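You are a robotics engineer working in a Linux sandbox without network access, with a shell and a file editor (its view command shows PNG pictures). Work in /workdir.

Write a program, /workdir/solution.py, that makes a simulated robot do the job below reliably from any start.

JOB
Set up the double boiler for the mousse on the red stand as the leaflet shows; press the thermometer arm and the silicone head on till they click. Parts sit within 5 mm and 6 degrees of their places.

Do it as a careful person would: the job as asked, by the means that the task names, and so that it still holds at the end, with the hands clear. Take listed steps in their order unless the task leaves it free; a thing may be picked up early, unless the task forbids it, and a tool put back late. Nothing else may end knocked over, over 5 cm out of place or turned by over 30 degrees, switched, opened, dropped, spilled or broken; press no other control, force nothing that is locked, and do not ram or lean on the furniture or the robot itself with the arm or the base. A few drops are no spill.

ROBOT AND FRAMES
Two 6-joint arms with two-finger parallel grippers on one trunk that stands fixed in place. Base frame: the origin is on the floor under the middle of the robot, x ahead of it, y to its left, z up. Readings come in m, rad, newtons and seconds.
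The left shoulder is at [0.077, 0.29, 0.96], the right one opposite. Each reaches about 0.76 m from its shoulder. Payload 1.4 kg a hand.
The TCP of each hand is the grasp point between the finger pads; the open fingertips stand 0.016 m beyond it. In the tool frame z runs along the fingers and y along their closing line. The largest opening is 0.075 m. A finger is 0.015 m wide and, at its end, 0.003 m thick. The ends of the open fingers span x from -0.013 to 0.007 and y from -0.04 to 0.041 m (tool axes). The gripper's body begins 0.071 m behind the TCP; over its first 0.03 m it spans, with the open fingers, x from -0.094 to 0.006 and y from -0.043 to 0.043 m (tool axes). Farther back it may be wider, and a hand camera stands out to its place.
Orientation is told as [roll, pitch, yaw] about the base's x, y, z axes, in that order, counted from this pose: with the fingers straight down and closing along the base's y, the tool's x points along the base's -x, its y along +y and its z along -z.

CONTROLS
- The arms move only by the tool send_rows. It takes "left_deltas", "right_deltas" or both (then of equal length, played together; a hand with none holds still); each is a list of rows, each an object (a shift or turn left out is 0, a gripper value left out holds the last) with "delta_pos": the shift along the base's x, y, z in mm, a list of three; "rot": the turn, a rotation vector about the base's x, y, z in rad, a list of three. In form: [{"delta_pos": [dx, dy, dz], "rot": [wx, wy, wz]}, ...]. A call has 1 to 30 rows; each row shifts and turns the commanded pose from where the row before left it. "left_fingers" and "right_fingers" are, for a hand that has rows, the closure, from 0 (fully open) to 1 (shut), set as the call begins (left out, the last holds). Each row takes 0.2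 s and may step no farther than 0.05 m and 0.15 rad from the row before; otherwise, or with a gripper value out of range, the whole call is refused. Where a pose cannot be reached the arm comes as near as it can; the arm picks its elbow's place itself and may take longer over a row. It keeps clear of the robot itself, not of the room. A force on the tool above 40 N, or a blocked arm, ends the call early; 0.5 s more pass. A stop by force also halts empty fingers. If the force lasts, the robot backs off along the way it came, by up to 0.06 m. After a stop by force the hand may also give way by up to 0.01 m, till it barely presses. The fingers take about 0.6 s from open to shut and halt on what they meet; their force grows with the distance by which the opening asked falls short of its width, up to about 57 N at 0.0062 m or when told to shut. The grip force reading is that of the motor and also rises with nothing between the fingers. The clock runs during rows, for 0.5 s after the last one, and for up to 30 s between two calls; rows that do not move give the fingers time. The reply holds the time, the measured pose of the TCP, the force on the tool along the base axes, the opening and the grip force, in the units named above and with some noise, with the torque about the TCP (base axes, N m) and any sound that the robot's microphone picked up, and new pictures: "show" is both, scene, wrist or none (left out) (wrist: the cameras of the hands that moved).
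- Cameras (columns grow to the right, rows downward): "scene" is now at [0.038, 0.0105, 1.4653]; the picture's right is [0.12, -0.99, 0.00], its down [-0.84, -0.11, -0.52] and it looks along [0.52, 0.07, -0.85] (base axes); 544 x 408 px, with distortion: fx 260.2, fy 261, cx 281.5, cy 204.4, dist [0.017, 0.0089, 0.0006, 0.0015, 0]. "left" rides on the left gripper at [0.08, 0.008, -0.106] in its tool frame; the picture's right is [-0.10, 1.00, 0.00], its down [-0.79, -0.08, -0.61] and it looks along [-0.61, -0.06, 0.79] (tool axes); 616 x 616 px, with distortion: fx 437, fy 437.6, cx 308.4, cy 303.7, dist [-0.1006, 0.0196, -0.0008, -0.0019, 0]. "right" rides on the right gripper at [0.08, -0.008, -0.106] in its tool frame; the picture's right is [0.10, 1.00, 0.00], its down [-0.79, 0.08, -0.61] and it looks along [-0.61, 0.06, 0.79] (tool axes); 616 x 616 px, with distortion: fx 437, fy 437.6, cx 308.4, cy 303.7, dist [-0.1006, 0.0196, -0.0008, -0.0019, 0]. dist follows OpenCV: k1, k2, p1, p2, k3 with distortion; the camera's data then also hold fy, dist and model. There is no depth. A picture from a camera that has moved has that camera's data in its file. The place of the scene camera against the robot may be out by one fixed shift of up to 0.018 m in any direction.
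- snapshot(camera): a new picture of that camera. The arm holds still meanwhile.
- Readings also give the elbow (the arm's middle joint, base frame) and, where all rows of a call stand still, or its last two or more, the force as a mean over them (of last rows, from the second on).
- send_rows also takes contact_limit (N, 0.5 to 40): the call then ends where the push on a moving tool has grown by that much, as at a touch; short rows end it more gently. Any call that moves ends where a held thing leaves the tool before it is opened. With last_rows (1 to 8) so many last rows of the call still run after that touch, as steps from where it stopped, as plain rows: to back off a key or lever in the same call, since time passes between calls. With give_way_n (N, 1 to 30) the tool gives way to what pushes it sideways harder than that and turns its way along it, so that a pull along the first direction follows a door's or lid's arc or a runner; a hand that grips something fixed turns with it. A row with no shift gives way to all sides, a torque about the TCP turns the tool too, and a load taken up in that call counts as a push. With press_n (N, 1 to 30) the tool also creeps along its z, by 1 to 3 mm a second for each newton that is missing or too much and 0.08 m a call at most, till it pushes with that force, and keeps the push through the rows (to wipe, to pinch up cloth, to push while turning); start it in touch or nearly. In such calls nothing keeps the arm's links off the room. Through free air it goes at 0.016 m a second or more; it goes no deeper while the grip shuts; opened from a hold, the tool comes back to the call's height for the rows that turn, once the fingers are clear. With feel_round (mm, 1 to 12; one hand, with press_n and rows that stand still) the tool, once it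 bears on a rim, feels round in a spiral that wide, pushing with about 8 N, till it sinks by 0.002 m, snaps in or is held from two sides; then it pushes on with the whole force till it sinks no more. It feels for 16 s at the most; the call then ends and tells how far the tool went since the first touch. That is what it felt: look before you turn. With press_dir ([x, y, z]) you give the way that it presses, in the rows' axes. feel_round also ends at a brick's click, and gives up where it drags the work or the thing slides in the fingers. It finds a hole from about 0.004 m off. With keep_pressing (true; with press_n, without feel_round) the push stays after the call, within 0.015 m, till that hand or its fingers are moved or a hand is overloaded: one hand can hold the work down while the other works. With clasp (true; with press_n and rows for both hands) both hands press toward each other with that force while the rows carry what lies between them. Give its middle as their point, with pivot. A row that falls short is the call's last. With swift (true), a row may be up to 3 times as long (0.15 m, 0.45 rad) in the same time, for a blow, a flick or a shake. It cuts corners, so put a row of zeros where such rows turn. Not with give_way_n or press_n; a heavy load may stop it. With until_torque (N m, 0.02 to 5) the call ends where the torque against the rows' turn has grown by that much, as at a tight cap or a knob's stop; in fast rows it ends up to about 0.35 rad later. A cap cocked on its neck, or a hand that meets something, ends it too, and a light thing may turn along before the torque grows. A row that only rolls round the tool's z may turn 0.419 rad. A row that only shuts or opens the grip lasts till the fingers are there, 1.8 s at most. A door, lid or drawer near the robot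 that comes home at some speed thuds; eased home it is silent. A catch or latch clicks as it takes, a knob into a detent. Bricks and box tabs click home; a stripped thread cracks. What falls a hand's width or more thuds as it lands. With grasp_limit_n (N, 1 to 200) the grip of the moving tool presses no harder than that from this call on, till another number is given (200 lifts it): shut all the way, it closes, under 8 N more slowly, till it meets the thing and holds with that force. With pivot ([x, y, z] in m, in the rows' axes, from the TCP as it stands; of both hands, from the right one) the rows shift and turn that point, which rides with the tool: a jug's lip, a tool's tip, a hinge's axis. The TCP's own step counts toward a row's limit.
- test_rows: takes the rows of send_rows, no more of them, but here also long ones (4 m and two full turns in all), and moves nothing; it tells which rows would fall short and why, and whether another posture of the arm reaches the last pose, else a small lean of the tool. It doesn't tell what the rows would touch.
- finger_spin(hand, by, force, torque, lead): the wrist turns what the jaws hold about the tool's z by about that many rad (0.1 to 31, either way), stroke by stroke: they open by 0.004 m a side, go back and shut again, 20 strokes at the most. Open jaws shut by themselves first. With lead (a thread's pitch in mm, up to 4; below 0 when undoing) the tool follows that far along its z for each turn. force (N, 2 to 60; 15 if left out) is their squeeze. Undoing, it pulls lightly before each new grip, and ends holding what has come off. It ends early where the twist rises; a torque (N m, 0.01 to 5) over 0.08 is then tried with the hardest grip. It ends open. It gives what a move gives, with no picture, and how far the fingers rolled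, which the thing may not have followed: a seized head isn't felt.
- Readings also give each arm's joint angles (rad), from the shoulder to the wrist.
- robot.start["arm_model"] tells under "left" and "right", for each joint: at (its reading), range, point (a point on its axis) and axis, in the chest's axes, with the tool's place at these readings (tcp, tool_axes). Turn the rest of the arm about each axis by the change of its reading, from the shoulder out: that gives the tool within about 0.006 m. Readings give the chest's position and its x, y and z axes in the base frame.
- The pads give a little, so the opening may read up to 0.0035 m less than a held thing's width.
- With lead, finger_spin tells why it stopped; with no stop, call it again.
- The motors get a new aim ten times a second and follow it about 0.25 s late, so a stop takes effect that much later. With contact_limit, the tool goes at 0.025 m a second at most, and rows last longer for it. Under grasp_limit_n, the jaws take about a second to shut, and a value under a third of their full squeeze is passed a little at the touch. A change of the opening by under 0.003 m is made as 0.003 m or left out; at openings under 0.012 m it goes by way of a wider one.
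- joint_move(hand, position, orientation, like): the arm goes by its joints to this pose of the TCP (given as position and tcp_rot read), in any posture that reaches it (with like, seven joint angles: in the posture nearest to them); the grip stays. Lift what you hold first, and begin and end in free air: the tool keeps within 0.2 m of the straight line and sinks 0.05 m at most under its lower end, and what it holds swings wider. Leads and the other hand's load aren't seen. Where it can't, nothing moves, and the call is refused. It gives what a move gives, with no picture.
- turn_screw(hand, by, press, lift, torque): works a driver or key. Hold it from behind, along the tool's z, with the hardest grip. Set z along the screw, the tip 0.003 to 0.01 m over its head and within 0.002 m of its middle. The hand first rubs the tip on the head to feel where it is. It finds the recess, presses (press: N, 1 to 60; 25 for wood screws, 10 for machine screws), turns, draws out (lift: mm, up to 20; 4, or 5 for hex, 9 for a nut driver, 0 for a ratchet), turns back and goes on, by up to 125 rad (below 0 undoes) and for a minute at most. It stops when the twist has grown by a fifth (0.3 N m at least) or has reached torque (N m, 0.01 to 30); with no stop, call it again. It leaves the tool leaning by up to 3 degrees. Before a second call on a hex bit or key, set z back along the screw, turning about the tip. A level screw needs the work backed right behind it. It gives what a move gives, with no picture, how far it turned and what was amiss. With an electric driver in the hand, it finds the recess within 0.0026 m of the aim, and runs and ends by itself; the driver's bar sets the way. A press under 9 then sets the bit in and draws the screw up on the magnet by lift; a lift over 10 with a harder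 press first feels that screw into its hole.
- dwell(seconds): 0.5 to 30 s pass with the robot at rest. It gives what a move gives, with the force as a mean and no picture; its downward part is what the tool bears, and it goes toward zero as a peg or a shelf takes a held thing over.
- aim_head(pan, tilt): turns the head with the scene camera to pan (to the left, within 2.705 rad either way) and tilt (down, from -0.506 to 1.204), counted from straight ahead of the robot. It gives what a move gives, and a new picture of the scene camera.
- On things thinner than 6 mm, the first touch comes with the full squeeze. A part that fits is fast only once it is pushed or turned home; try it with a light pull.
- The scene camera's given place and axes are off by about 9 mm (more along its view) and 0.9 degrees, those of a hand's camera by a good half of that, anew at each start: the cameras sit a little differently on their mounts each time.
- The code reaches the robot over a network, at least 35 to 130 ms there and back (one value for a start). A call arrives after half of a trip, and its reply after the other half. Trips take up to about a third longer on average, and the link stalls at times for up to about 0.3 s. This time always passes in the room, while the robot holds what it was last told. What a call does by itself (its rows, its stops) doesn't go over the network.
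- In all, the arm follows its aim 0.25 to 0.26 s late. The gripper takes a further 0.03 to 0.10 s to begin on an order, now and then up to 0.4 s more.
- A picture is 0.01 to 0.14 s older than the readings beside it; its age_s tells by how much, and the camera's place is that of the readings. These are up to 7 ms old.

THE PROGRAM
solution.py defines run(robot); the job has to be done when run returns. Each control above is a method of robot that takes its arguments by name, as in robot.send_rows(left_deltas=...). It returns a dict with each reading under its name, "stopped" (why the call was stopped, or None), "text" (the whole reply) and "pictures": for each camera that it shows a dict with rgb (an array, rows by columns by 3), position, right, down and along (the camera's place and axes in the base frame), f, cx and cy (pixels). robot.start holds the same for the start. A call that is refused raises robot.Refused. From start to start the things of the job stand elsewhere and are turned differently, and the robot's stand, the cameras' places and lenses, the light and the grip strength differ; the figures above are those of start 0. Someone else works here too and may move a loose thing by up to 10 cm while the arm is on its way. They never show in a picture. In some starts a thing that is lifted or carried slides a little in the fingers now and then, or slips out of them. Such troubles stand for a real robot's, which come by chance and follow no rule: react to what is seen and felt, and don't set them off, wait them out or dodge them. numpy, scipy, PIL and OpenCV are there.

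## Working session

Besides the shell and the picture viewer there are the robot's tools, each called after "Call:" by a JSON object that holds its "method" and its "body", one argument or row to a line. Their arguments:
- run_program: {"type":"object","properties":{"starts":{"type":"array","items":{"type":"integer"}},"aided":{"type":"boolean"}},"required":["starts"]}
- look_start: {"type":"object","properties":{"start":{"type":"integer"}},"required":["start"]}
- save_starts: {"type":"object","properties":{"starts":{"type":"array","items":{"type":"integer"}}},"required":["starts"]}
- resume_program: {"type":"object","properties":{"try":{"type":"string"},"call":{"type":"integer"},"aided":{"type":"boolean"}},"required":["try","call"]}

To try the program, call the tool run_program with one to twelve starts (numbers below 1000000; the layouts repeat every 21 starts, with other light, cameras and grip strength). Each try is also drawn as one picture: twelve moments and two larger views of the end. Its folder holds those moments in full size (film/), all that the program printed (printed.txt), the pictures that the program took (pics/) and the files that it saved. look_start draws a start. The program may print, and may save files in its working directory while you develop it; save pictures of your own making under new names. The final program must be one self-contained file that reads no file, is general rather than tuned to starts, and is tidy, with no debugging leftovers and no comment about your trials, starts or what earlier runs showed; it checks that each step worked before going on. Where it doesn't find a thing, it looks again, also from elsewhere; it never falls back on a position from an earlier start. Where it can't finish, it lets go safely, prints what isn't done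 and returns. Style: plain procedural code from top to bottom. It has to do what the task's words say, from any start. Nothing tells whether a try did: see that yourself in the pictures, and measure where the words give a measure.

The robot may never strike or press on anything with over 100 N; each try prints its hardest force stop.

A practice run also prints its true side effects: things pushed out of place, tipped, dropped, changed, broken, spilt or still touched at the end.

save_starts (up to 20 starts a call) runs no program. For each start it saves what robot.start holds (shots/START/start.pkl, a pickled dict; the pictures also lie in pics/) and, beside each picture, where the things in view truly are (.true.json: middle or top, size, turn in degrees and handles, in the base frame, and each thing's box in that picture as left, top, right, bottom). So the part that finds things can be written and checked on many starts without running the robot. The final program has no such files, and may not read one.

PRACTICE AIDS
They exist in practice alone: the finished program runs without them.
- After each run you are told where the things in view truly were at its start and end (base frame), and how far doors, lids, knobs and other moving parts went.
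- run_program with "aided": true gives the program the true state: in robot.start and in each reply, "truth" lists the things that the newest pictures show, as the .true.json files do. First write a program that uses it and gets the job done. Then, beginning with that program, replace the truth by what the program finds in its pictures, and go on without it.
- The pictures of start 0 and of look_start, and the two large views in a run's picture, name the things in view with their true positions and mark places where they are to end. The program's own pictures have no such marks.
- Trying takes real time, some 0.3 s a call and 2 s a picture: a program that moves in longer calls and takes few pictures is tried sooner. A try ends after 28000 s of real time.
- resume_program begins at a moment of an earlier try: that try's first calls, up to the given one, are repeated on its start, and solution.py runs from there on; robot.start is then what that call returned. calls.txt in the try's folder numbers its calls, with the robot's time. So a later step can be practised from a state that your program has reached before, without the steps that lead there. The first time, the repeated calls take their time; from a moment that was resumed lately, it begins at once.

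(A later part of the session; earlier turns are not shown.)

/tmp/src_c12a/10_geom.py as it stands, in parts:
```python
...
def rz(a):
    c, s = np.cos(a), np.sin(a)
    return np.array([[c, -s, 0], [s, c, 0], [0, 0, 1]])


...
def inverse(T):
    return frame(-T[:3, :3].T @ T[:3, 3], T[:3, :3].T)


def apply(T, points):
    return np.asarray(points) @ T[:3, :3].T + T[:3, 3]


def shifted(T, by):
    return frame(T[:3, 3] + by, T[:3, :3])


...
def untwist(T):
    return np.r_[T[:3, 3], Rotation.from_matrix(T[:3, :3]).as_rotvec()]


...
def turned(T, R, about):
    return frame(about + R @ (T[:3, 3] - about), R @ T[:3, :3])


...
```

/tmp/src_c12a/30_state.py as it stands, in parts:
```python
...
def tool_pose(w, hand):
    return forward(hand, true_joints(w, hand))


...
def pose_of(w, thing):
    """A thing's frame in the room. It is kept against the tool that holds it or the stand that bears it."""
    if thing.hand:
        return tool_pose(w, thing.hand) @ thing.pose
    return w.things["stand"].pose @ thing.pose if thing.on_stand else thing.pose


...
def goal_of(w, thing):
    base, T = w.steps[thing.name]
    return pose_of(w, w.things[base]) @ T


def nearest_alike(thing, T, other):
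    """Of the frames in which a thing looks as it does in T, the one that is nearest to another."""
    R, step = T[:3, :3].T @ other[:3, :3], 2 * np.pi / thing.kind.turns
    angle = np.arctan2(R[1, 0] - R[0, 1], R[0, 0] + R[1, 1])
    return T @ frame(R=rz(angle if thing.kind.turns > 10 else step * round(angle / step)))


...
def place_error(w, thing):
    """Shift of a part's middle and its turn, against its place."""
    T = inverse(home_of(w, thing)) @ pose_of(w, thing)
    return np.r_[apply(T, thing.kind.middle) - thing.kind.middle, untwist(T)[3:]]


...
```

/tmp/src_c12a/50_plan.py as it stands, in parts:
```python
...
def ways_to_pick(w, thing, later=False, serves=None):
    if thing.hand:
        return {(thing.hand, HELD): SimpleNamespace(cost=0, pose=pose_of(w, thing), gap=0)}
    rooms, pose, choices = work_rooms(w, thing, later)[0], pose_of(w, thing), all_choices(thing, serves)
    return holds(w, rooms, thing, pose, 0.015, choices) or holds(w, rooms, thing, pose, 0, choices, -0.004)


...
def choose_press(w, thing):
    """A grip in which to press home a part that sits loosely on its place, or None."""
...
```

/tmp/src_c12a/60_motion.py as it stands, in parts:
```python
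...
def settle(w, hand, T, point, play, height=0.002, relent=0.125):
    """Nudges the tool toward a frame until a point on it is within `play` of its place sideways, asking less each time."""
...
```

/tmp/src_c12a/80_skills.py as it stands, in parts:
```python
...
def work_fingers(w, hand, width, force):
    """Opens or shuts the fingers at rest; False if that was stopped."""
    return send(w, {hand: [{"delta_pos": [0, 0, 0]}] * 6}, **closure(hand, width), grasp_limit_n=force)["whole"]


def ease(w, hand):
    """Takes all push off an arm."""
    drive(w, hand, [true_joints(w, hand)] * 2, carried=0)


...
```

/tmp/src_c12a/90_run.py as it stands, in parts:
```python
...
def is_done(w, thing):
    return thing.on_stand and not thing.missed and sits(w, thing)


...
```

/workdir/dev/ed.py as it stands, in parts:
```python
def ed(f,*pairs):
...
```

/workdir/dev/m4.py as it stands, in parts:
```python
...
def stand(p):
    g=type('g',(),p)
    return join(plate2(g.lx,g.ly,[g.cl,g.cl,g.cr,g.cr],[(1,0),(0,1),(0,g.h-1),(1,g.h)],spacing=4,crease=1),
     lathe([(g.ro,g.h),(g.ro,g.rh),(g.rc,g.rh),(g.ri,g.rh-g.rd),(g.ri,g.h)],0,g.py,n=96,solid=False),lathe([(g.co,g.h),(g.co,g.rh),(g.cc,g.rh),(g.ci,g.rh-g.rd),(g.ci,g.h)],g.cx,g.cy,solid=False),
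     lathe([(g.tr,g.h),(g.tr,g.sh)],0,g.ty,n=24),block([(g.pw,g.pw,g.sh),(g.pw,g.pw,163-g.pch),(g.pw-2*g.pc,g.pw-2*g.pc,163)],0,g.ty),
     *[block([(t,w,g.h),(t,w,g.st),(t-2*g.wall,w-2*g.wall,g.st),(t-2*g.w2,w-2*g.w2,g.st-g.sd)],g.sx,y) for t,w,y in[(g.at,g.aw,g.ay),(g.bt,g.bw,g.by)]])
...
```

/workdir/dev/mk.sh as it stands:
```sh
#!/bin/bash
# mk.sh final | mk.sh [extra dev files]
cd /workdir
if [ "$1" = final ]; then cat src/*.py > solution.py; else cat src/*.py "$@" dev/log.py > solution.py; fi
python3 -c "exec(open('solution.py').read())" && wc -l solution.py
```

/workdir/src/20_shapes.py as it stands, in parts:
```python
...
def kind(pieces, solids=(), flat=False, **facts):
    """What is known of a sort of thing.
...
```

View /workdir/dev/v.jpg

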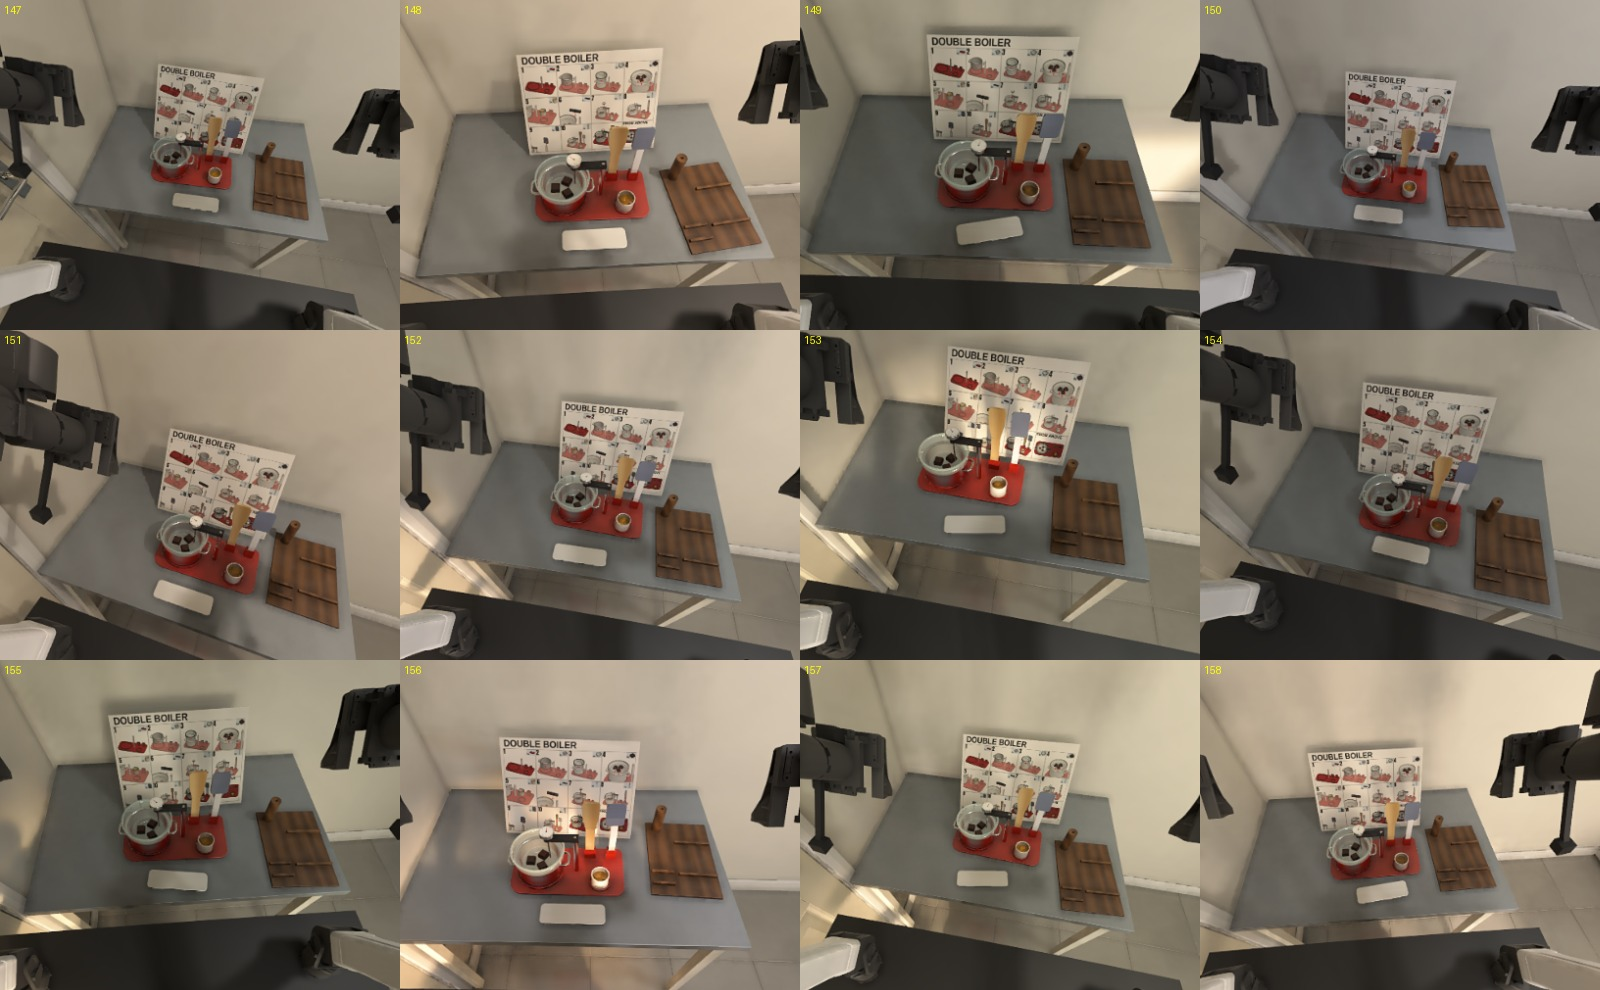

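```bash
cd /workdir; grep -n "def can_press" -A14 src/*.py; grep -n "def choose_press" -A26 src/*.py; grep -n "clicked\|\.pressed\|snug\|sits(\|place_error" src/*.py; sed -n 1,60p src/30_state.py; (cd dev; python3 q20.py | cut -c1-200)
```

```text
src/50_plan.py:312:def can_press(thing, grip):
src/50_plan.py-313-    return thing.kind.clicks and np.linalg.norm(grip.centre[:2]) < 0.025
src/50_plan.py-314-
src/50_plan.py-315-
src/50_plan.py-316-def least_cost(ways):
src/50_plan.py-317-    return min([way.cost for way in ways.values()], default=100)
src/50_plan.py-318-
src/50_plan.py-319-
src/50_plan.py-320-def ways_to_pick(w, thing, later=False, serves=None):
src/50_plan.py-321-    if thing.hand:
src/50_plan.py-322-        return {(thing.hand, HELD): SimpleNamespace(cost=0, pose=pose_of(w, thing), gap=0)}
src/50_plan.py-323-    rooms, pose, choices = work_rooms(w, thing, later)[0], pose_of(w, thing), all_choices(thing, serves)
src/50_plan.py-324-    return holds(w, rooms, thing, pose, 0.015, choices) or holds(w, rooms, thing, pose, 0, choices, -0.004)
src/50_plan.py-325-
src/50_plan.py-326-
src/50_plan.py:373:def choose_press(w, thing):
src/50_plan.py-374-    """A grip in which to press home a part that sits loosely on its place, or None."""
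src/50_plan.py-375-    error = place_error(w, thing)
src/50_plan.py-376-    started = np.linalg.norm(error[:2]) < 0.005 and abs(error[2]) < 0.7 * thing.kind.lead and np.linalg.norm(error[3:]) < 0.2
src/50_plan.py-377-    picks = ways_to_pick(w, thing, serves=can_press) if started and not thing.pressed else {}
src/50_plan.py-378-    choice = cheapest(picks, picks)[0]
src/50_plan.py-379-    return choice and new_move(w, thing, choice, picks[choice])
src/50_plan.py-380-
src/50_plan.py-381-
src/50_plan.py-382-def order_chunks(w):
src/50_plan.py-383-    """Fills the chunks' places in the order that leaves the fingers the most room."""
src/50_plan.py-384-    names = [name for name in w.steps if name.startswith("chunk")]
src/50_plan.py-385-
src/50_plan.py-386-    def cost(places):
src/50_plan.py-387-        w.steps.update(zip(names, places))
src/50_plan.py-388-        return sum(least_cost(ways_to_put(w, w.things[name], True)) ** 2 for name in names)
src/50_plan.py-389-
src/50_plan.py-390-    w.steps.update(zip(names, min(permutations([w.steps[name] for name in names]), key=cost)))
src/50_plan.py-391-
src/50_plan.py-392-
src/20_shapes.py:101:    push that seats it; floor: the height at which a utensil usually lies; snug: how far it is turned in its socket;
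src/20_shapes.py:113:                 match=0.55, snug=0.042, mimics=[])
src/20_shapes.py:246:        turns=2, rests=[90], stops=[90], floor=0.02, squeeze=28, lead=0.043, play=0.0007, press=4, snug=0.053,
src/30_state.py:26:                                         seen=0, handled=False, clicked=False, pressed=False, allowed=0.64)
src/30_state.py:199:def place_error(w, thing):
src/30_state.py:205:def sits(w, thing):
src/30_state.py:206:    """Whether a part has clicked, if it has to, and is within the allowed share of 5 mm and 6 degrees of its place."""
src/30_state.py:207:    shift, turn = np.linalg.norm(place_error(w, thing).reshape(2, 3), axis=1)
src/30_state.py:208:    return max(shift / 0.005, turn / np.radians(6)) < thing.allowed and thing.clicked == thing.kind.clicks
src/50_plan.py:375:    error = place_error(w, thing)
src/50_plan.py:377:    picks = ways_to_pick(w, thing, serves=can_press) if started and not thing.pressed else {}
src/70_find.py:37:    if thing.kind.mimics and not thing.hand and (not thing.on_stand or (thing.pressed and not thing.clicked)):
src/80_skills.py:98:    hand, pose, error = thing.hand, pose_of(w, thing), place_error(w, thing)
src/80_skills.py:172:    settle(w, hand, turned(T, rz(np.copysign(thing.kind.snug, turn) - turn), apply(T, point)), point, 0.0012, 0.003, relent=0.25)
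src/80_skills.py:222:    thing.pressed = can_press(thing, arm.grip)
src/80_skills.py:223:    if thing.pressed:
src/80_skills.py:227:    thing.clicked = kind.clicks and "snap" in w.heard
src/80_skills.py:235:    thing.missed = watch(w, photograph(w, hand, OTHER[hand]), *beside, thing) < 0.4 or not sits(w, thing)
src/90_run.py:4:    return thing.on_stand and not thing.missed and sits(w, thing)
src/90_run.py:47:            if is_done(w, thing) or thing.clicked:
# ---------------------------------------------------------------- what is known, and how well

# An arm's 30 entries in the filter: per joint its zero, its chance error, its give under load
# and its backlash; then the shift of its camera on the mount.
ZERO, CHANCE, GIVE, BACKLASH, MOUNT = np.arange(30).reshape(5, 6)
CHANCE_SPREAD = np.array([1.0, 1.2, 1.5, 2, 2, 2]) / 1000
ARM_USUAL = np.r_[np.zeros(12), 0, 4, 4, 0, 0, 0, 2.5, 1, 0.3, 0.3, 1.2, 1.2, np.zeros(6)] / 1000
ARM_SPREAD = np.r_[17, 32, 38, 42, 22, 42, 1000 * CHANCE_SPREAD, 0.1, 3, 4, 15, 10, 10,
                   0.7, 0.7, 0.8, 1, 0.8, 0.8, 3, 3, 5.5, 6, 6, 6] / 1000
SCENE = np.arange(60, 66)
SCENE_SPREAD = np.array([8, 8, 12, 12, 12, 12]) / 1000


def new_world(robot):
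    kinds = catalogue()
    w = SimpleNamespace(robot=robot, rng=np.random.default_rng(0), steps=leaflet_steps(), arms={}, things={},
                        clutter=0.15, left_limit=0.42, greys={"scene": [], "left": [], "right": []}, heard="", mishaps=[])
    for i, hand in enumerate(SIDE):
        q = joints_for(hand, read_tool(robot.start, hand))
        mount = inverse(read_tool(robot.start, hand)) @ read_camera(robot.start["pictures"][hand])
        w.arms[hand] = SimpleNamespace(at=30 * i, q=q, aim=q, slack=np.zeros(6), bias=np.zeros(6),
                                       friction=FRICTION.copy(), mount=mount, width=OPEN, held=None, bound=[])
    for i, name in enumerate(kinds):
        w.things[name] = SimpleNamespace(name=name, kind=kinds[name], at=66 + 6 * i + np.arange(6),
                                         pose=None, hand=None, on_stand=False, missed=False, lost=False, merits=[], heading=X,
                                         seen=0, handled=False, clicked=False, pressed=False, allowed=0.64)
    w.x = np.r_[ARM_USUAL, ARM_USUAL, np.zeros(6 + 6 * len(kinds))]
    w.P = np.diag(np.r_[ARM_SPREAD, ARM_SPREAD, SCENE_SPREAD, np.ones(6 * len(kinds))] ** 2)
    take_readings(w, robot.start)
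    return w


def read_tool(reply, hand):
    R = Rotation.from_euler("xyz", reply[hand + "_tcp_rot"]).as_matrix()
    return frame(reply[hand + "_position"], R @ np.diag([-1.0, 1, -1]))


def read_camera(shot):
    return frame(shot["position"], Rotation.from_matrix(np.c_[shot["right"], shot["down"], shot["along"]]).as_matrix())


def take_readings(w, reply):
    """Notes where the arms have got to; the farther an arm went, the more its chance errors are new."""
    w.heard += str(reply.get("heard", ""))
    for hand, arm in w.arms.items():
        q = joints_for(hand, read_tool(reply, hand))
        moved = np.maximum(np.abs(q - arm.q) - 0.001, 0)
        kept = np.exp(-np.minimum(moved / 0.03, 0.15) - np.linalg.norm(moved) / 0.6)
        i = arm.at + CHANCE
        w.x[i] *= kept
        w.P[i] *= kept[:, None]
        w.P[:, i] *= kept
        w.P[i, i] += (1 - kept ** 2) * CHANCE_SPREAD ** 2
        arm.slack = np.clip(arm.slack + (q - arm.q) / 0.003, -1, 1)
        arm.q, arm.width = q, reply[hand + "_width"]
    return reply


def aim_here(w, reply):
    """Aims both arms at where they were read to be, so that their aims are known."""
/workdir/runs/036_start64/dev.pkl [array([-1. , -0.1]), array([3.5, 4.2]), array([ 0.1, -0.5])]
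/workdir/runs/039_start119/dev.pkl [array([0.3, 2.5]), array([2.5, 2.3]), array([0.1, 1.3])]
/workdir/runs/039_start123/dev.pkl [array([1.1, 3.2]), array([1.7, 1.3]), array([ 1.6, -0.1])]
/workdir/runs/040_start134/dev.pkl [array([-3.3,  2.2]), array([1.2, 1.9]), array([-0.7, -0.5])]
pot 33 [0.2 1.3] [1.2 1. ] min [-2.  -1.5] max [4.2 2.6] worst [2.8 2.9 4.3]
bowl 33 [0.3 0.8] [1.3 1.2] min [-2.  -2.5] max [2.4 3.6] worst [2.9 3.  3.7]
cup 33 [-0.5  0.3] [0.8 0.8] min [-1.9 -0.9] max [1.2 2.3] worst [1.9 2.3 2.4]
thermometer arm 33 [0.  0.4] [0.4 0.4] min [-1.2  0.2] max [0.8 1.2] worst [1.3 1.3 1.7]
thermometer 33 [-0.2  0.3] [0.8 0.8] min [-1.5 -1.3] max [2.  1.7] worst [1.7 2.  2.1]
spatula handle 33 [-0.   0.2] [0.8 0.7] min [-1.7 -1.2] max [1.6 1.8] worst [1.7 1.7 1.8]
silicone head 33 [0.1 0.3] [0.8 0.7] min [-1.7 -0.6] max [1.6 1.8] worst [1.7 1.8 1.8]
beech spatula 33 [-0.1  0.1] [0.7 0.7] min [-2.2 -1.2] max [1.2 1.9] worst [1.6 2.  2.2]
chunk0 33 [-0.4  0.9] [1.2 1. ] min [-3.3 -1.2] max [2.5 3.2] worst [2.6 3.4 3.9]
chunk1 33 [1.5 1.4] [1.1 0.9] min [-0.5 -1.1] max [3.5 4.2] worst [3.1 3.4 5.5]
chunk2 33 [ 0.  -0.3] [0.9 0.9] min [-2.1 -1.5] max [1.6 1.6] worst [1.8 1.9 2.6]
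leaflet 33 [0. 0.] [0. 0.] min [0. 0.] max [0. 0.] worst [0. 0. 0.]
```

```bash
cd /workdir/dev; python3 - <<'EOF'
from PIL import Image, ImageDraw
import glob
fs=sorted(glob.glob('/workdir/runs/041_start153/film/*.png'))[:5]
fs+=[f'/workdir/runs/041_start153/pics/{n}_scene.png' for n in ('006','071','113')]
M=Image.new('RGB',(1600,660))
for i,f in enumerate(fs):
    im=Image.open(f).convert('RGB'); im=im.crop((150,10,550,340) if i<5 else (100,10,500,340)); ImageDraw.Draw(im).text((4,4),f.split('/')[-1],fill='yellow'); M.paste(im,(i%4*400,i//4*330))
M.save('v.jpg',quality=92)
EOF
sed -n 1,75p /workdir/runs/041_start153/calls.txt | awk '{printf "%s:%s:%s ", $1,$2,substr($4,1,4)}'
```

```text
1:1.4:join 2:2.2:join 3:6.1:send 4:8.7:send 5:9.4:send 6:43.3:send 7:44.1:send 8:49.0:send 9:49.8:send 10:52.6:send 11:53.4:send 12:57.2:send 13:58.0:send 14:63.2:send 15:66.7:send 16:67.5:send 17:72.3:send 18:73.1:send 19:77.6:send 20:78.3:send 21:81.5:send 22:82.3:send 23:86.7:send 24:91.0:send 25:91.8:send 26:124.1:send 27:124.9:send 28:151.7:send 29:152.5:send 30:165.0:send 31:165.7:send 32:183.4:send 33:184.1:send 34:198.9:send 35:199.7:send 36:210.7:send 37:211.5:send 38:220.1:send 39:220.8:send 40:229.5:send 41:230.3:send 42:236.7:send 43:240.9:send 44:241.7:send 45:242.9:send 46:243.7:send 47:244.8:send 48:247.0:send 49:248.0:send 50:248.9:send 51:250.9:send 52:252.8:send 53:253.6:send 54:254.5:send 55:258.9:send 56:259.6:send 57:262.1:send 58:262.9:send 59:269.2:send 60:270.0:send 61:276.3:send 62:280.0:send 63:280.7:send 64:282.7:send 65:283.7:send 66:287.3:send 67:288.1:send 68:289.5:send 69:290.3:send 70:291.7:send 71:292.7:send 72:293.4:send 73:295.3:send 74:296.4:send 75:297.4:send 
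```

View /workdir/dev/v.jpg

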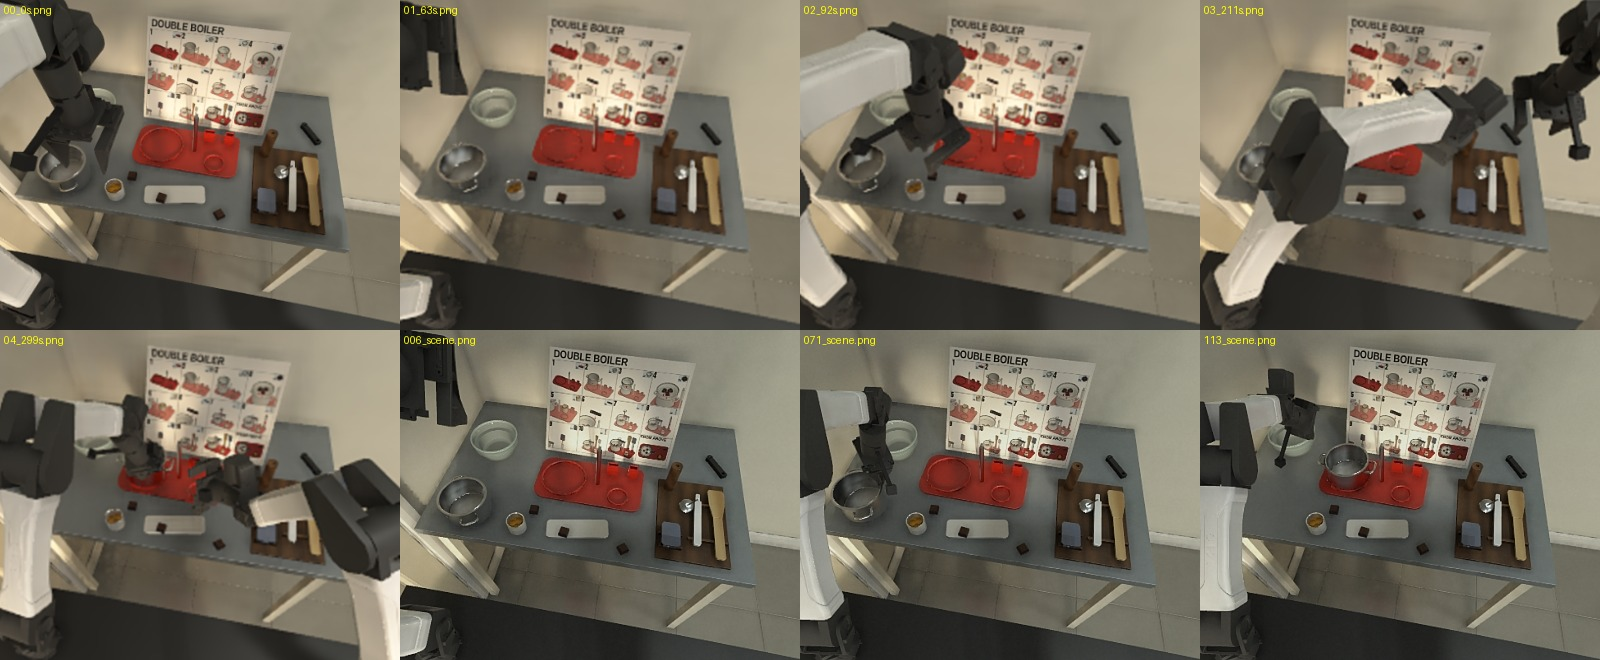

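```bash
cd /workdir/dev; cat > /tmp/e2.py <<'EOF'
from ed import ed
ed('30', '''def sits(w, thing):
''', '''def socket_of(w, thing):
    """The place on the stand over which a utensil, or the head on one, has to stand."""
    return nearest_alike(thing, goal_of(w, w.things["spatula handle"] if thing.kind.clicks else thing), pose_of(w, thing))


def leans(w, thing):
    """Whether this is the silicone head, and its handle holds it too far to one side of the socket."""
    if thing.name != "silicone head":
        return False
    middle = apply(inverse(socket_of(w, thing)) @ pose_of(w, thing), thing.kind.middle)
    return np.linalg.norm(middle[:2]) > 0.0042 * thing.allowed


def sits(w, thing):
''',
'''    return max(shift / 0.005, turn / np.radians(6)) < thing.allowed and thing.clicked == thing.kind.clicks
''', '''    near = max(shift / 0.005, turn / np.radians(6)) < thing.allowed and not leans(w, thing)
    return near and thing.clicked == thing.kind.clicks
''')
ed('50', '"""A grip in which to press home a part that sits loosely on its place, or None."""',
 '"""A grip in which to press home a part that sits loosely on its place, or to right one that leans; or None."""',
 '''    picks = ways_to_pick(w, thing, serves=can_press) if started and not thing.pressed else {}
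''', '''    wanted = leans(w, thing) if thing.clicked else not thing.pressed
    picks = ways_to_pick(w, thing, serves=can_press) if started and wanted else {}
''')
ed('80', '''        if "snap" not in w.heard:
''', '''        if not (thing.clicked or "snap" in w.heard):
''',
'''    pose, point = pose_of(w, thing), apply(thing.pose, w.arms[hand].grip.centre)
    socket = nearest_alike(thing, goal_of(w, w.things["spatula handle"] if thing.kind.clicks else thing), pose)
    T, turn = tool_pose(w, hand), untwist(inverse(socket) @ pose)[5]
''', '''    socket, point = socket_of(w, thing), apply(thing.pose, w.arms[hand].grip.centre)
    T, turn = tool_pose(w, hand), untwist(inverse(socket) @ pose_of(w, thing))[5]
''',
'''    thing.clicked = kind.clicks and "snap" in w.heard
''', '''    thing.clicked |= kind.clicks and "snap" in w.heard
''')
ed('90', '''            if is_done(w, thing) or thing.clicked:
''', '''            if is_done(w, thing) or (thing.clicked and not choose_press(w, thing)):
''')
EOF
PYTHONPATH=. python3 /tmp/e2.py; cat log.py; cat drop.py | head -30; grep -n "def holds" -A32 ../src/50_plan.py; grep -n "def watch" -B2 -A50 ../src/70_find.py | head -90; grep -n "def find_again" -A40 ../src/70_find.py
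```

```text
# ==== development logging
import pickle as _pk, time as _tm, traceback as _tb
np.set_printoptions(precision=1, suppress=True, linewidth=220)
LOG = []; EV = []; _W = []; NPIC = [0]
def say(*a): print(f"[{len(LOG)-1} t{LOG[-1]['t']:.0f} p{NPIC[0]-1}]", *a, file=_OUT, flush=True)
def _snap():
    if not _W: return None
    w = _W[0]
    return dict(x=w.x.copy(), P=w.P.copy(), things={t.name: (t.pose, t.hand, list(t.merits), {k: getattr(t, k, None) for k in ('first', 'on_stand', 'lost', 'pressed', 'missed', 'handled', 'clicked', 'allowed', 'heading')}) for t in w.things.values()}, arms={h: dict(q=a.q, slack=a.slack, width=a.width) for h, a in w.arms.items()},
                misc={k: getattr(w, k, None) for k in ('clutter', 'centre', 'steps', 'left_limit', 'table')}, greys={c: [np.median(g, 0)] if g else [] for c, g in w.greys.items()})
class _Robot:
    def __init__(s, r): s.r = r; s.start = r.start; s.Refused = r.Refused; LOG.append({k: v for k, v in r.start.items() if k != 'pictures'})
    def __getattr__(s, n):
        def f(**k):
            r = getattr(s.r, n)(**k); e = dict(r); e['call'] = (n, k); e['pictures'] = {}
            for c, p in r['pictures'].items():
                e['pictures'][c] = {**p, 'rgb': cv2.imencode('.png', p['rgb'])[1]}; NPIC[0] += 1
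            LOG.append(e)
            odd = [l for l in r['text'].split('\n') if l.split(':')[0] not in r or 'heard' in l]
            if r['stopped'] or odd: say('REPLY', r['stopped'], odd)
            return r
        return f
def _wrap(name, after=None, before=None):
    if name not in globals(): return
    g = globals()[name]
    def f(*a, **k):
        b = before(*a, **k) if before else None
        r = g(*a, **k)
        if after: after(r, b, *a, **k)
        return r
    globals()[name] = f
_wrap('new_world', lambda r, b, *a: _W.append(r))
_wrap('photograph', lambda r, b, *a: (LOG[-1].update(state=_snap()), [setattr(p, 'n', NPIC[0] - len(LOG[-1]['pictures']) + list(LOG[-1]['pictures']).index(p.camera)) for p in r]))
_wrap('sighting', lambda r, b, w, pic, t, leeway=0, **k: r and (EV.append((getattr(pic, 'n', -1), t.name, r.T, r.match)), say(f"   see {pic.camera[0]}{getattr(pic, 'n', -1)} {t.name} m{r.match:.2f} w{r.weakest:.2f} s{r.surprise:.0f} sh{r.share:.2f}", 'wide' * (np.ndim(leeway) > 0), pose_of(w, t)[:3, :3] @ r.change[:3] * 1000, np.degrees(r.change[3:]))))
_wrap('observe_fingers', lambda r, b, w, pic: say('fingers', pic.camera, r, w.x[w.arms[pic.camera].at + MOUNT] * 1000))
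_wrap('settle', lambda r, b, w, h, T, p, play, *a, **k: say(f'   settle {r} n{len(LOG)-b}', miss(w, h, T, p) * 1000, 'bias', w.arms[h].bias * 1000), lambda *a, **k: len(LOG))
_mv = lambda r, b, w, t, *a, **k: r and say('MOVE', t.name, r.hand, f'gap {r.gap*1000:.0f} grip', r.grip.centre * 1000, 'from', (pose_of(w, t)[:3, 3] * 1000).round(), '' if r.stop is None else f'STOP {(r.stop[:3, 3] * 1000).round()}', 'q', np.degrees(joints_for(r.hand, r.start @ r.grip.tool)).round())
_wrap('choose_move', _mv); _wrap('choose_press', lambda r, *a: r and (say('REGRIP'), _mv(r, *a)))
_wrap('review', lambda r, b, w: say('REVIEW', *[f"{n[-4:]}:{np.linalg.norm(e[:3])*1000:.1f}/{np.degrees(np.linalg.norm(e[3:])):.0f}" for n in w.steps for e in [place_error(w, w.things[n])]]))
_wrap('sink', lambda r, b, w, t, place, h, push, **k: say(f'   sink to {h*1000:.0f} push {push}:', untwist(inverse(place) @ pose_of(w, t)) * [1000, 1000, 1000, 57.3, 57.3, 57.3], 'F', LOG[-1][t.hand + '_contact_force']))
_wrap('work_fingers', lambda r, b, w, h, width, *a: say(f'   fingers {h} {width*1000:.0f} -> {w.arms[h].width*1000:.1f}', LOG[-1][h + '_grasp_force']))
_wrap('press_home', lambda r, b, w, t, home: say('   press', w.heard, [round(e[t.hand + '_position'][2] * 1000, 1) for e in LOG[b - 1:]], untwist(inverse(home) @ pose_of(w, t)) * [1000, 1000, 1000, 57.3, 57.3, 57.3]), lambda *a, **k: len(LOG))
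_wrap('drive', lambda r, b, w, h, path, push=0, *a, **k: LOG[-1].update(drive=dict(h=h, q0=b[0], bias=b[1], fr=b[2], goal=path[-1], q=true_joints(w, h), push=np.max(push), n=len(path), ok=r, way=getattr(w.arms[h], 'way', 0), held=w.arms[h].held and w.arms[h].held.name)), lambda w, h, *a, **k: (true_joints(w, h), w.arms[h].bias, w.arms[h].friction))
_wrap('spot', lambda r, b, w, pic, t, *a, **k: r and say('FOUND', t.name, pic.camera, getattr(pic, 'n', -1), middle_of(w, t) * 1000, [round(float(m), 2) for m in t.merits], 'tilt', round(np.degrees(np.arccos(t.pose[2, 2] * .99999)))))
_wrap('seat', lambda r, b, w, t, *a: say('PLACED', t.name, place_error(w, t) * [1e3, 1e3, 1e3, 57.3, 57.3, 57.3], 'click' * bool(t.clicked), 'MISSED' * bool(t.missed)))
_wrap('find_again', lambda r, b, w, t: say('AGAIN done', t.name, (middle_of(w, t) - b) * 1000, place_error(w, t) * [1e3, 1e3, 1e3, 57.3, 57.3, 57.3] if t.on_stand else ''), lambda w, t: (say('AGAIN', t.name), middle_of(w, t))[1])
_wrap('survey', lambda r, b, w: (LOG[-1].update(surveyed=_snap()), say('SURVEYED', [(t.name[-5:], [int(100 * m) for m in t.merits]) for t in known(w) if t.merits])))
_init = Setback.__init__
Setback.__init__ = lambda s, *a: (_init(s, *a), say('SETBACK', *a))[0]
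_run = run
def run(robot):
    global _OUT
    _OUT = open('trace.txt', 'w'); t0 = _tm.process_time()
    try: _run(_Robot(robot))
    finally:
        say('END cpu', round(_tm.process_time() - t0))
        _pk.dump(dict(log=LOG, ev=EV, end=_snap()), open('dev.pkl', 'wb'))
# ==== dev: let things go in the first carry
_carry = carry; _dropped = set()
CHANCES = {"pot": 0, "bowl": 0, "cup": 0, "chunk 1": 0, "chunk 2": 0, "chunk 3": 0, "thermometer": 0, "beech spatula": 0}
def carry(w, thing):
    rng = np.random.default_rng(int(abs(w.robot.start["left_position"][0] * 1e4 + w.robot.start["right_position"][1] * 1e7)) + int(thing.at[0]))
    if thing.name not in _dropped:
        _dropped.add(thing.name)
        hand = thing.hand
        way = ways_to_put(w, thing, as_held=True).get((hand, HELD))
        if way and rng.random() < CHANCES.get(thing.name, 1):
            path = route(w, hand, over(w, hand, way.pose @ inverse(thing.pose), UP, thing.kind.lead + 0.025, moving_balls(w, hand)))
            k = min(rng.integers(3, 9), len(path) - 2)
            drive_freely(w, hand, path[:k])
            print("TEST DROP", thing.name, (middle_of(w, thing) * 1000).round())
            drive_freely(w, hand, path[k:k + 2], **closure(hand, w.arms[hand].width + 0.012))
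            work_fingers(w, hand, 0, 10)
            check_hold(w, hand)
    _carry(w, thing)
_bring = bring
def bring(w, thing, early=False):
    try:
        if thing.name + "!" not in _dropped and w.steps[thing.name][0] + "!" not in _dropped: _bring(w, thing, early)
    except Setback as s:
        print(s); _dropped.add(thing.name + "!")
        if thing.name in ("pot", "bowl") or thing.hand: raise
        if thing.lost: set_pose(w, thing, frame([1, -1, 0]), np.eye(6) * 1e-6)
247:def holds(w, rooms, thing, pose, rise, choices, least=0.002):
248-    """For each choice of hand and grip, the best way to have the thing so at a pose. What has gone wrong costs more."""
249-    poses = pose @ alike(thing)
250-    found = {}
251-    for hand, i in choices:
252-        grip = grip_of(w, thing, i)
253-        tools = poses @ grip.tool
254-        q = joints_for(hand, tools)
255-        costs = np.maximum(strain(w, hand, q), strain(w, hand, joints_for(hand, raised(tools, rise))))
256-        costs += 0.1 * q[:, 5] ** 2 + 0.3 * (q[:, 4] - np.pi / 2) ** 2 + 6 * tools[:, 2, 1] ** 2
257-        costs += sum(10 * np.exp(-(((tools - T) * [2, 2, 2, 40]) ** 2).sum((1, 2))) for T in w.mishaps)
258-        best = 1e3
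259-        for k in np.argsort(costs):
260-            if costs[k] >= best:
261-                break
262-            gap = clearance(rooms[hand], hand, q[k], tool_balls(hand, grip.width + 0.008))
263-            cost = costs[k] + 10 * np.exp(-gap / 0.004)
264-            if gap > least and cost < best:
265-                best = cost
266-                found[hand, i] = SimpleNamespace(cost=cost + grip.cost / 2, pose=poses[k], gap=gap)
267-    return found
268-
269-
270-def cheapest(first, second):
271-    """The choice of hand and grip that serves best at both ends, and its cost."""
272-    costs = {choice: first[choice].cost + second[choice].cost for choice in first if choice in second}
273-    choice = min(costs, key=costs.get, default=None)
274-    return choice, costs.get(choice, np.inf)
275-
276-
277-def lying(kind, rest, yaw, x, y, floor=TABLE):
278-    """The frame of a thing that lies on a level floor with its middle over x, y."""
279-    R = rz(yaw) @ rest
40-
41-
42:def watch(w, pics, *things):
43-    """Follows the fixtures and the given things in pictures. Gives how much was seen of the last one."""
44-    for thing in fixtures(w) + [thing for thing in things if thing.name in w.steps]:
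45-        least = 0.1 if thing.name == "stand" else 0.2 if thing.name in w.steps else 0.35
46-        thing.seen = follow(w, pics, thing, True, least)
47-        if len(pics) > 1 and thing.name in w.steps:
48-            observe(w, pics[0], thing, least=least)
49-        if abs(thing.seen) > 0.18 and not thing.hand:
50-            thing.missed = thing.seen < 0
51-    return things[-1].seen if things else 0
52-
53-
54-def note_grey(w, pic):
55-    """Notes how a camera shows the bare table round the stand; colours are told against that."""
56-    points = apply(w.things["stand"].pose, np.mgrid[-0.2:0.2:0.015, -0.23:0.4:0.015, 0:1].reshape(3, -1).T)
57-    points = points[distances(gather(solids_of(w, known(w))), points).min(0) > 0.015]
58-    points = apply(inverse(camera_pose(w, pic)), points)
59-    w.greys[pic.camera] += list(sample(pic.image, project(pic, points))[in_sight(pic, points, blockers(w, pic))])
60-
61-
62-def halo(points, gap):
63-    """Sixteen points that lie just outside some points of a plane."""
64-    ways = np.array([rz(a)[:2, 0] for a in np.arange(16) * np.pi / 8])
65-    return points[(points @ ways.T).argmax(0)] + gap * ways
66-
67-
68-def unclaimed(w, pic, thing, points):
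69-    """Which points (camera axes) are in sight with no other known thing close behind them."""
70-    camera = camera_pose(w, pic)
71-    down = -points @ camera[2, :3]
72-    return in_sight(pic, points * (np.minimum(camera[2, 3] - TABLE, down + 0.012) / down)[:, None], blockers(w, pic, thing))
73-
74-
75-def explained(w, pic, but):
76-    """A mask of the picture that is 1 along the outlines of the other things that have been found."""
77-    mask = np.zeros(pic.image.shape[:2], "f4")
78-    for thing in known(w):
79-        if thing is not but and max(thing.merits, default=0) > 0.7:
80-            T = inverse(camera_pose(w, pic)) @ pose_of(w, thing)
81-            edges = showing(thing.kind, inverse(T)[:3, 3])
82-            edges = edges[in_sight(pic, apply(T, edges[:, :3]))]
83-            ends = edges[:, None, :3] + (edges[:, 3:6] * edges[:, 13:])[:, None] * [[-1], [1]]
84-            cv2.polylines(mask, list(project(pic, apply(T, ends)).round().astype("i4")), False, 1, 4)
85-    return mask
86-
87-
88-def stencil(w, pic, shape, T, level):
89-    """Where a shape's outline, core and surround show on a level plane, and which map is to be read for each point."""
90-    camera = camera_pose(w, pic)
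91-    eye = camera[:3, 3]
92-    edges = showing(shape, apply(inverse(T), eye))[::2]
329:def find_again(w, thing):
330-    """Makes sure of a thing that was missed. While it is sought, the hands keep above the height of its top."""
331-    if thing.lost or not look_round(w, thing):
332-        lost = [other for other in known(w) if other is thing or (other.on_stand and thing.name == "stand")]
333-        top = max(apply(pose_of(w, other), other.kind.points)[:, 2].max() for other in lost) - TABLE
334-        point, before = np.r_[middle_of(w, thing)[:2], TABLE + 0.02], (thing.pose, thing.on_stand)
335-        w.clutter = 0.11 if thing.kind.grips else max(top, 0.11)
336-        thing.heading = heading_of(thing.kind, pose_of(w, thing))
337-        forget(thing)
338-        try:
339-            pic = look_down(w, point, np.array([0.3, 0.37]) + thing.kind.radius)
340-            if pic:
341-                take_stock(w, pic, [thing])
342-            find(w, [thing])
343-        finally:
344-            w.clutter, found = 0, thing.pose is not None
345-            if not found:
346-                thing.pose, thing.on_stand = before
347-        if not found and (thing.kind.grips or thing.name == "stand"):
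348-            thing.missed = thing.lost = True
349-            raise Unseen(f"the {thing.name} is not to be seen")
350-    thing.missed = False
351-
352-
353-def check_fixtures(w):
354-    for thing in fixtures(w):
355-        if thing.missed:
356-            find_again(w, thing)
357-
358-
359-def calibrate(w, hand):
360-    """Learns an arm's errors by looking at the stand from four postures that differ as much as they can."""
361-    stand, postures = w.things["stand"], []
362-
363-    def liking(rays, q):
364-        return -1.5 * np.min([np.linalg.norm(q - other, axis=1) for other in postures], axis=0, initial=2)
365-
366-    for _ in range(6):
367-        pic = look(w, [hand], apply(stand.pose, 0.03 * UP), (0.3, 0.42), (0.2, 1 if postures else 0.6), liking=liking)
368-        if pic and not postures:
369-            observe_fingers(w, pic)
```

```bash
cd /workdir; cat > dev/lean.py <<'EOF'
# ==== dev: leave the spatula leaning after the click
_upright = set_upright; _leant = []
def set_upright(w, thing):
    if thing.name != "silicone head" or _leant or not thing.clicked: return _upright(w, thing)
    _leant.append(1); hand = thing.hand; ease(w, hand)
    sign = 1 if int(abs(w.robot.start["left_position"][0] * 1e4)) % 2 else -1
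    socket, point = socket_of(w, thing), apply(thing.pose, w.arms[hand].grip.centre)
    T = tool_pose(w, hand); turn = place_error(w, w.things["spatula handle"])[5]
    T = shifted(T, -socket[:3, :2] @ apply(inverse(socket) @ T, point)[:2] + sign * 0.009 * pose_of(w, w.things["stand"])[:3, 0])
    settle(w, hand, turned(T, rz(-untwist(inverse(socket) @ pose_of(w, thing))[5]), apply(T, point)), point, 0.0012, 0.003, relent=0.25)
    work_fingers(w, hand, 0, 1); print("TEST LEAN", sign)
_seat = seat
def seat(w, thing):
    _seat(w, thing)
    if thing.name in ("silicone head", "beech spatula"):
        h = w.things["silicone head"]
        print("lean", (apply(inverse(socket_of(w, h)) @ pose_of(w, h), h.kind.middle)[:2] * 1000).round(1), leans(w, h))
EOF
dev/mk.sh dev/lean.py
```

```text
2340 solution.py
```

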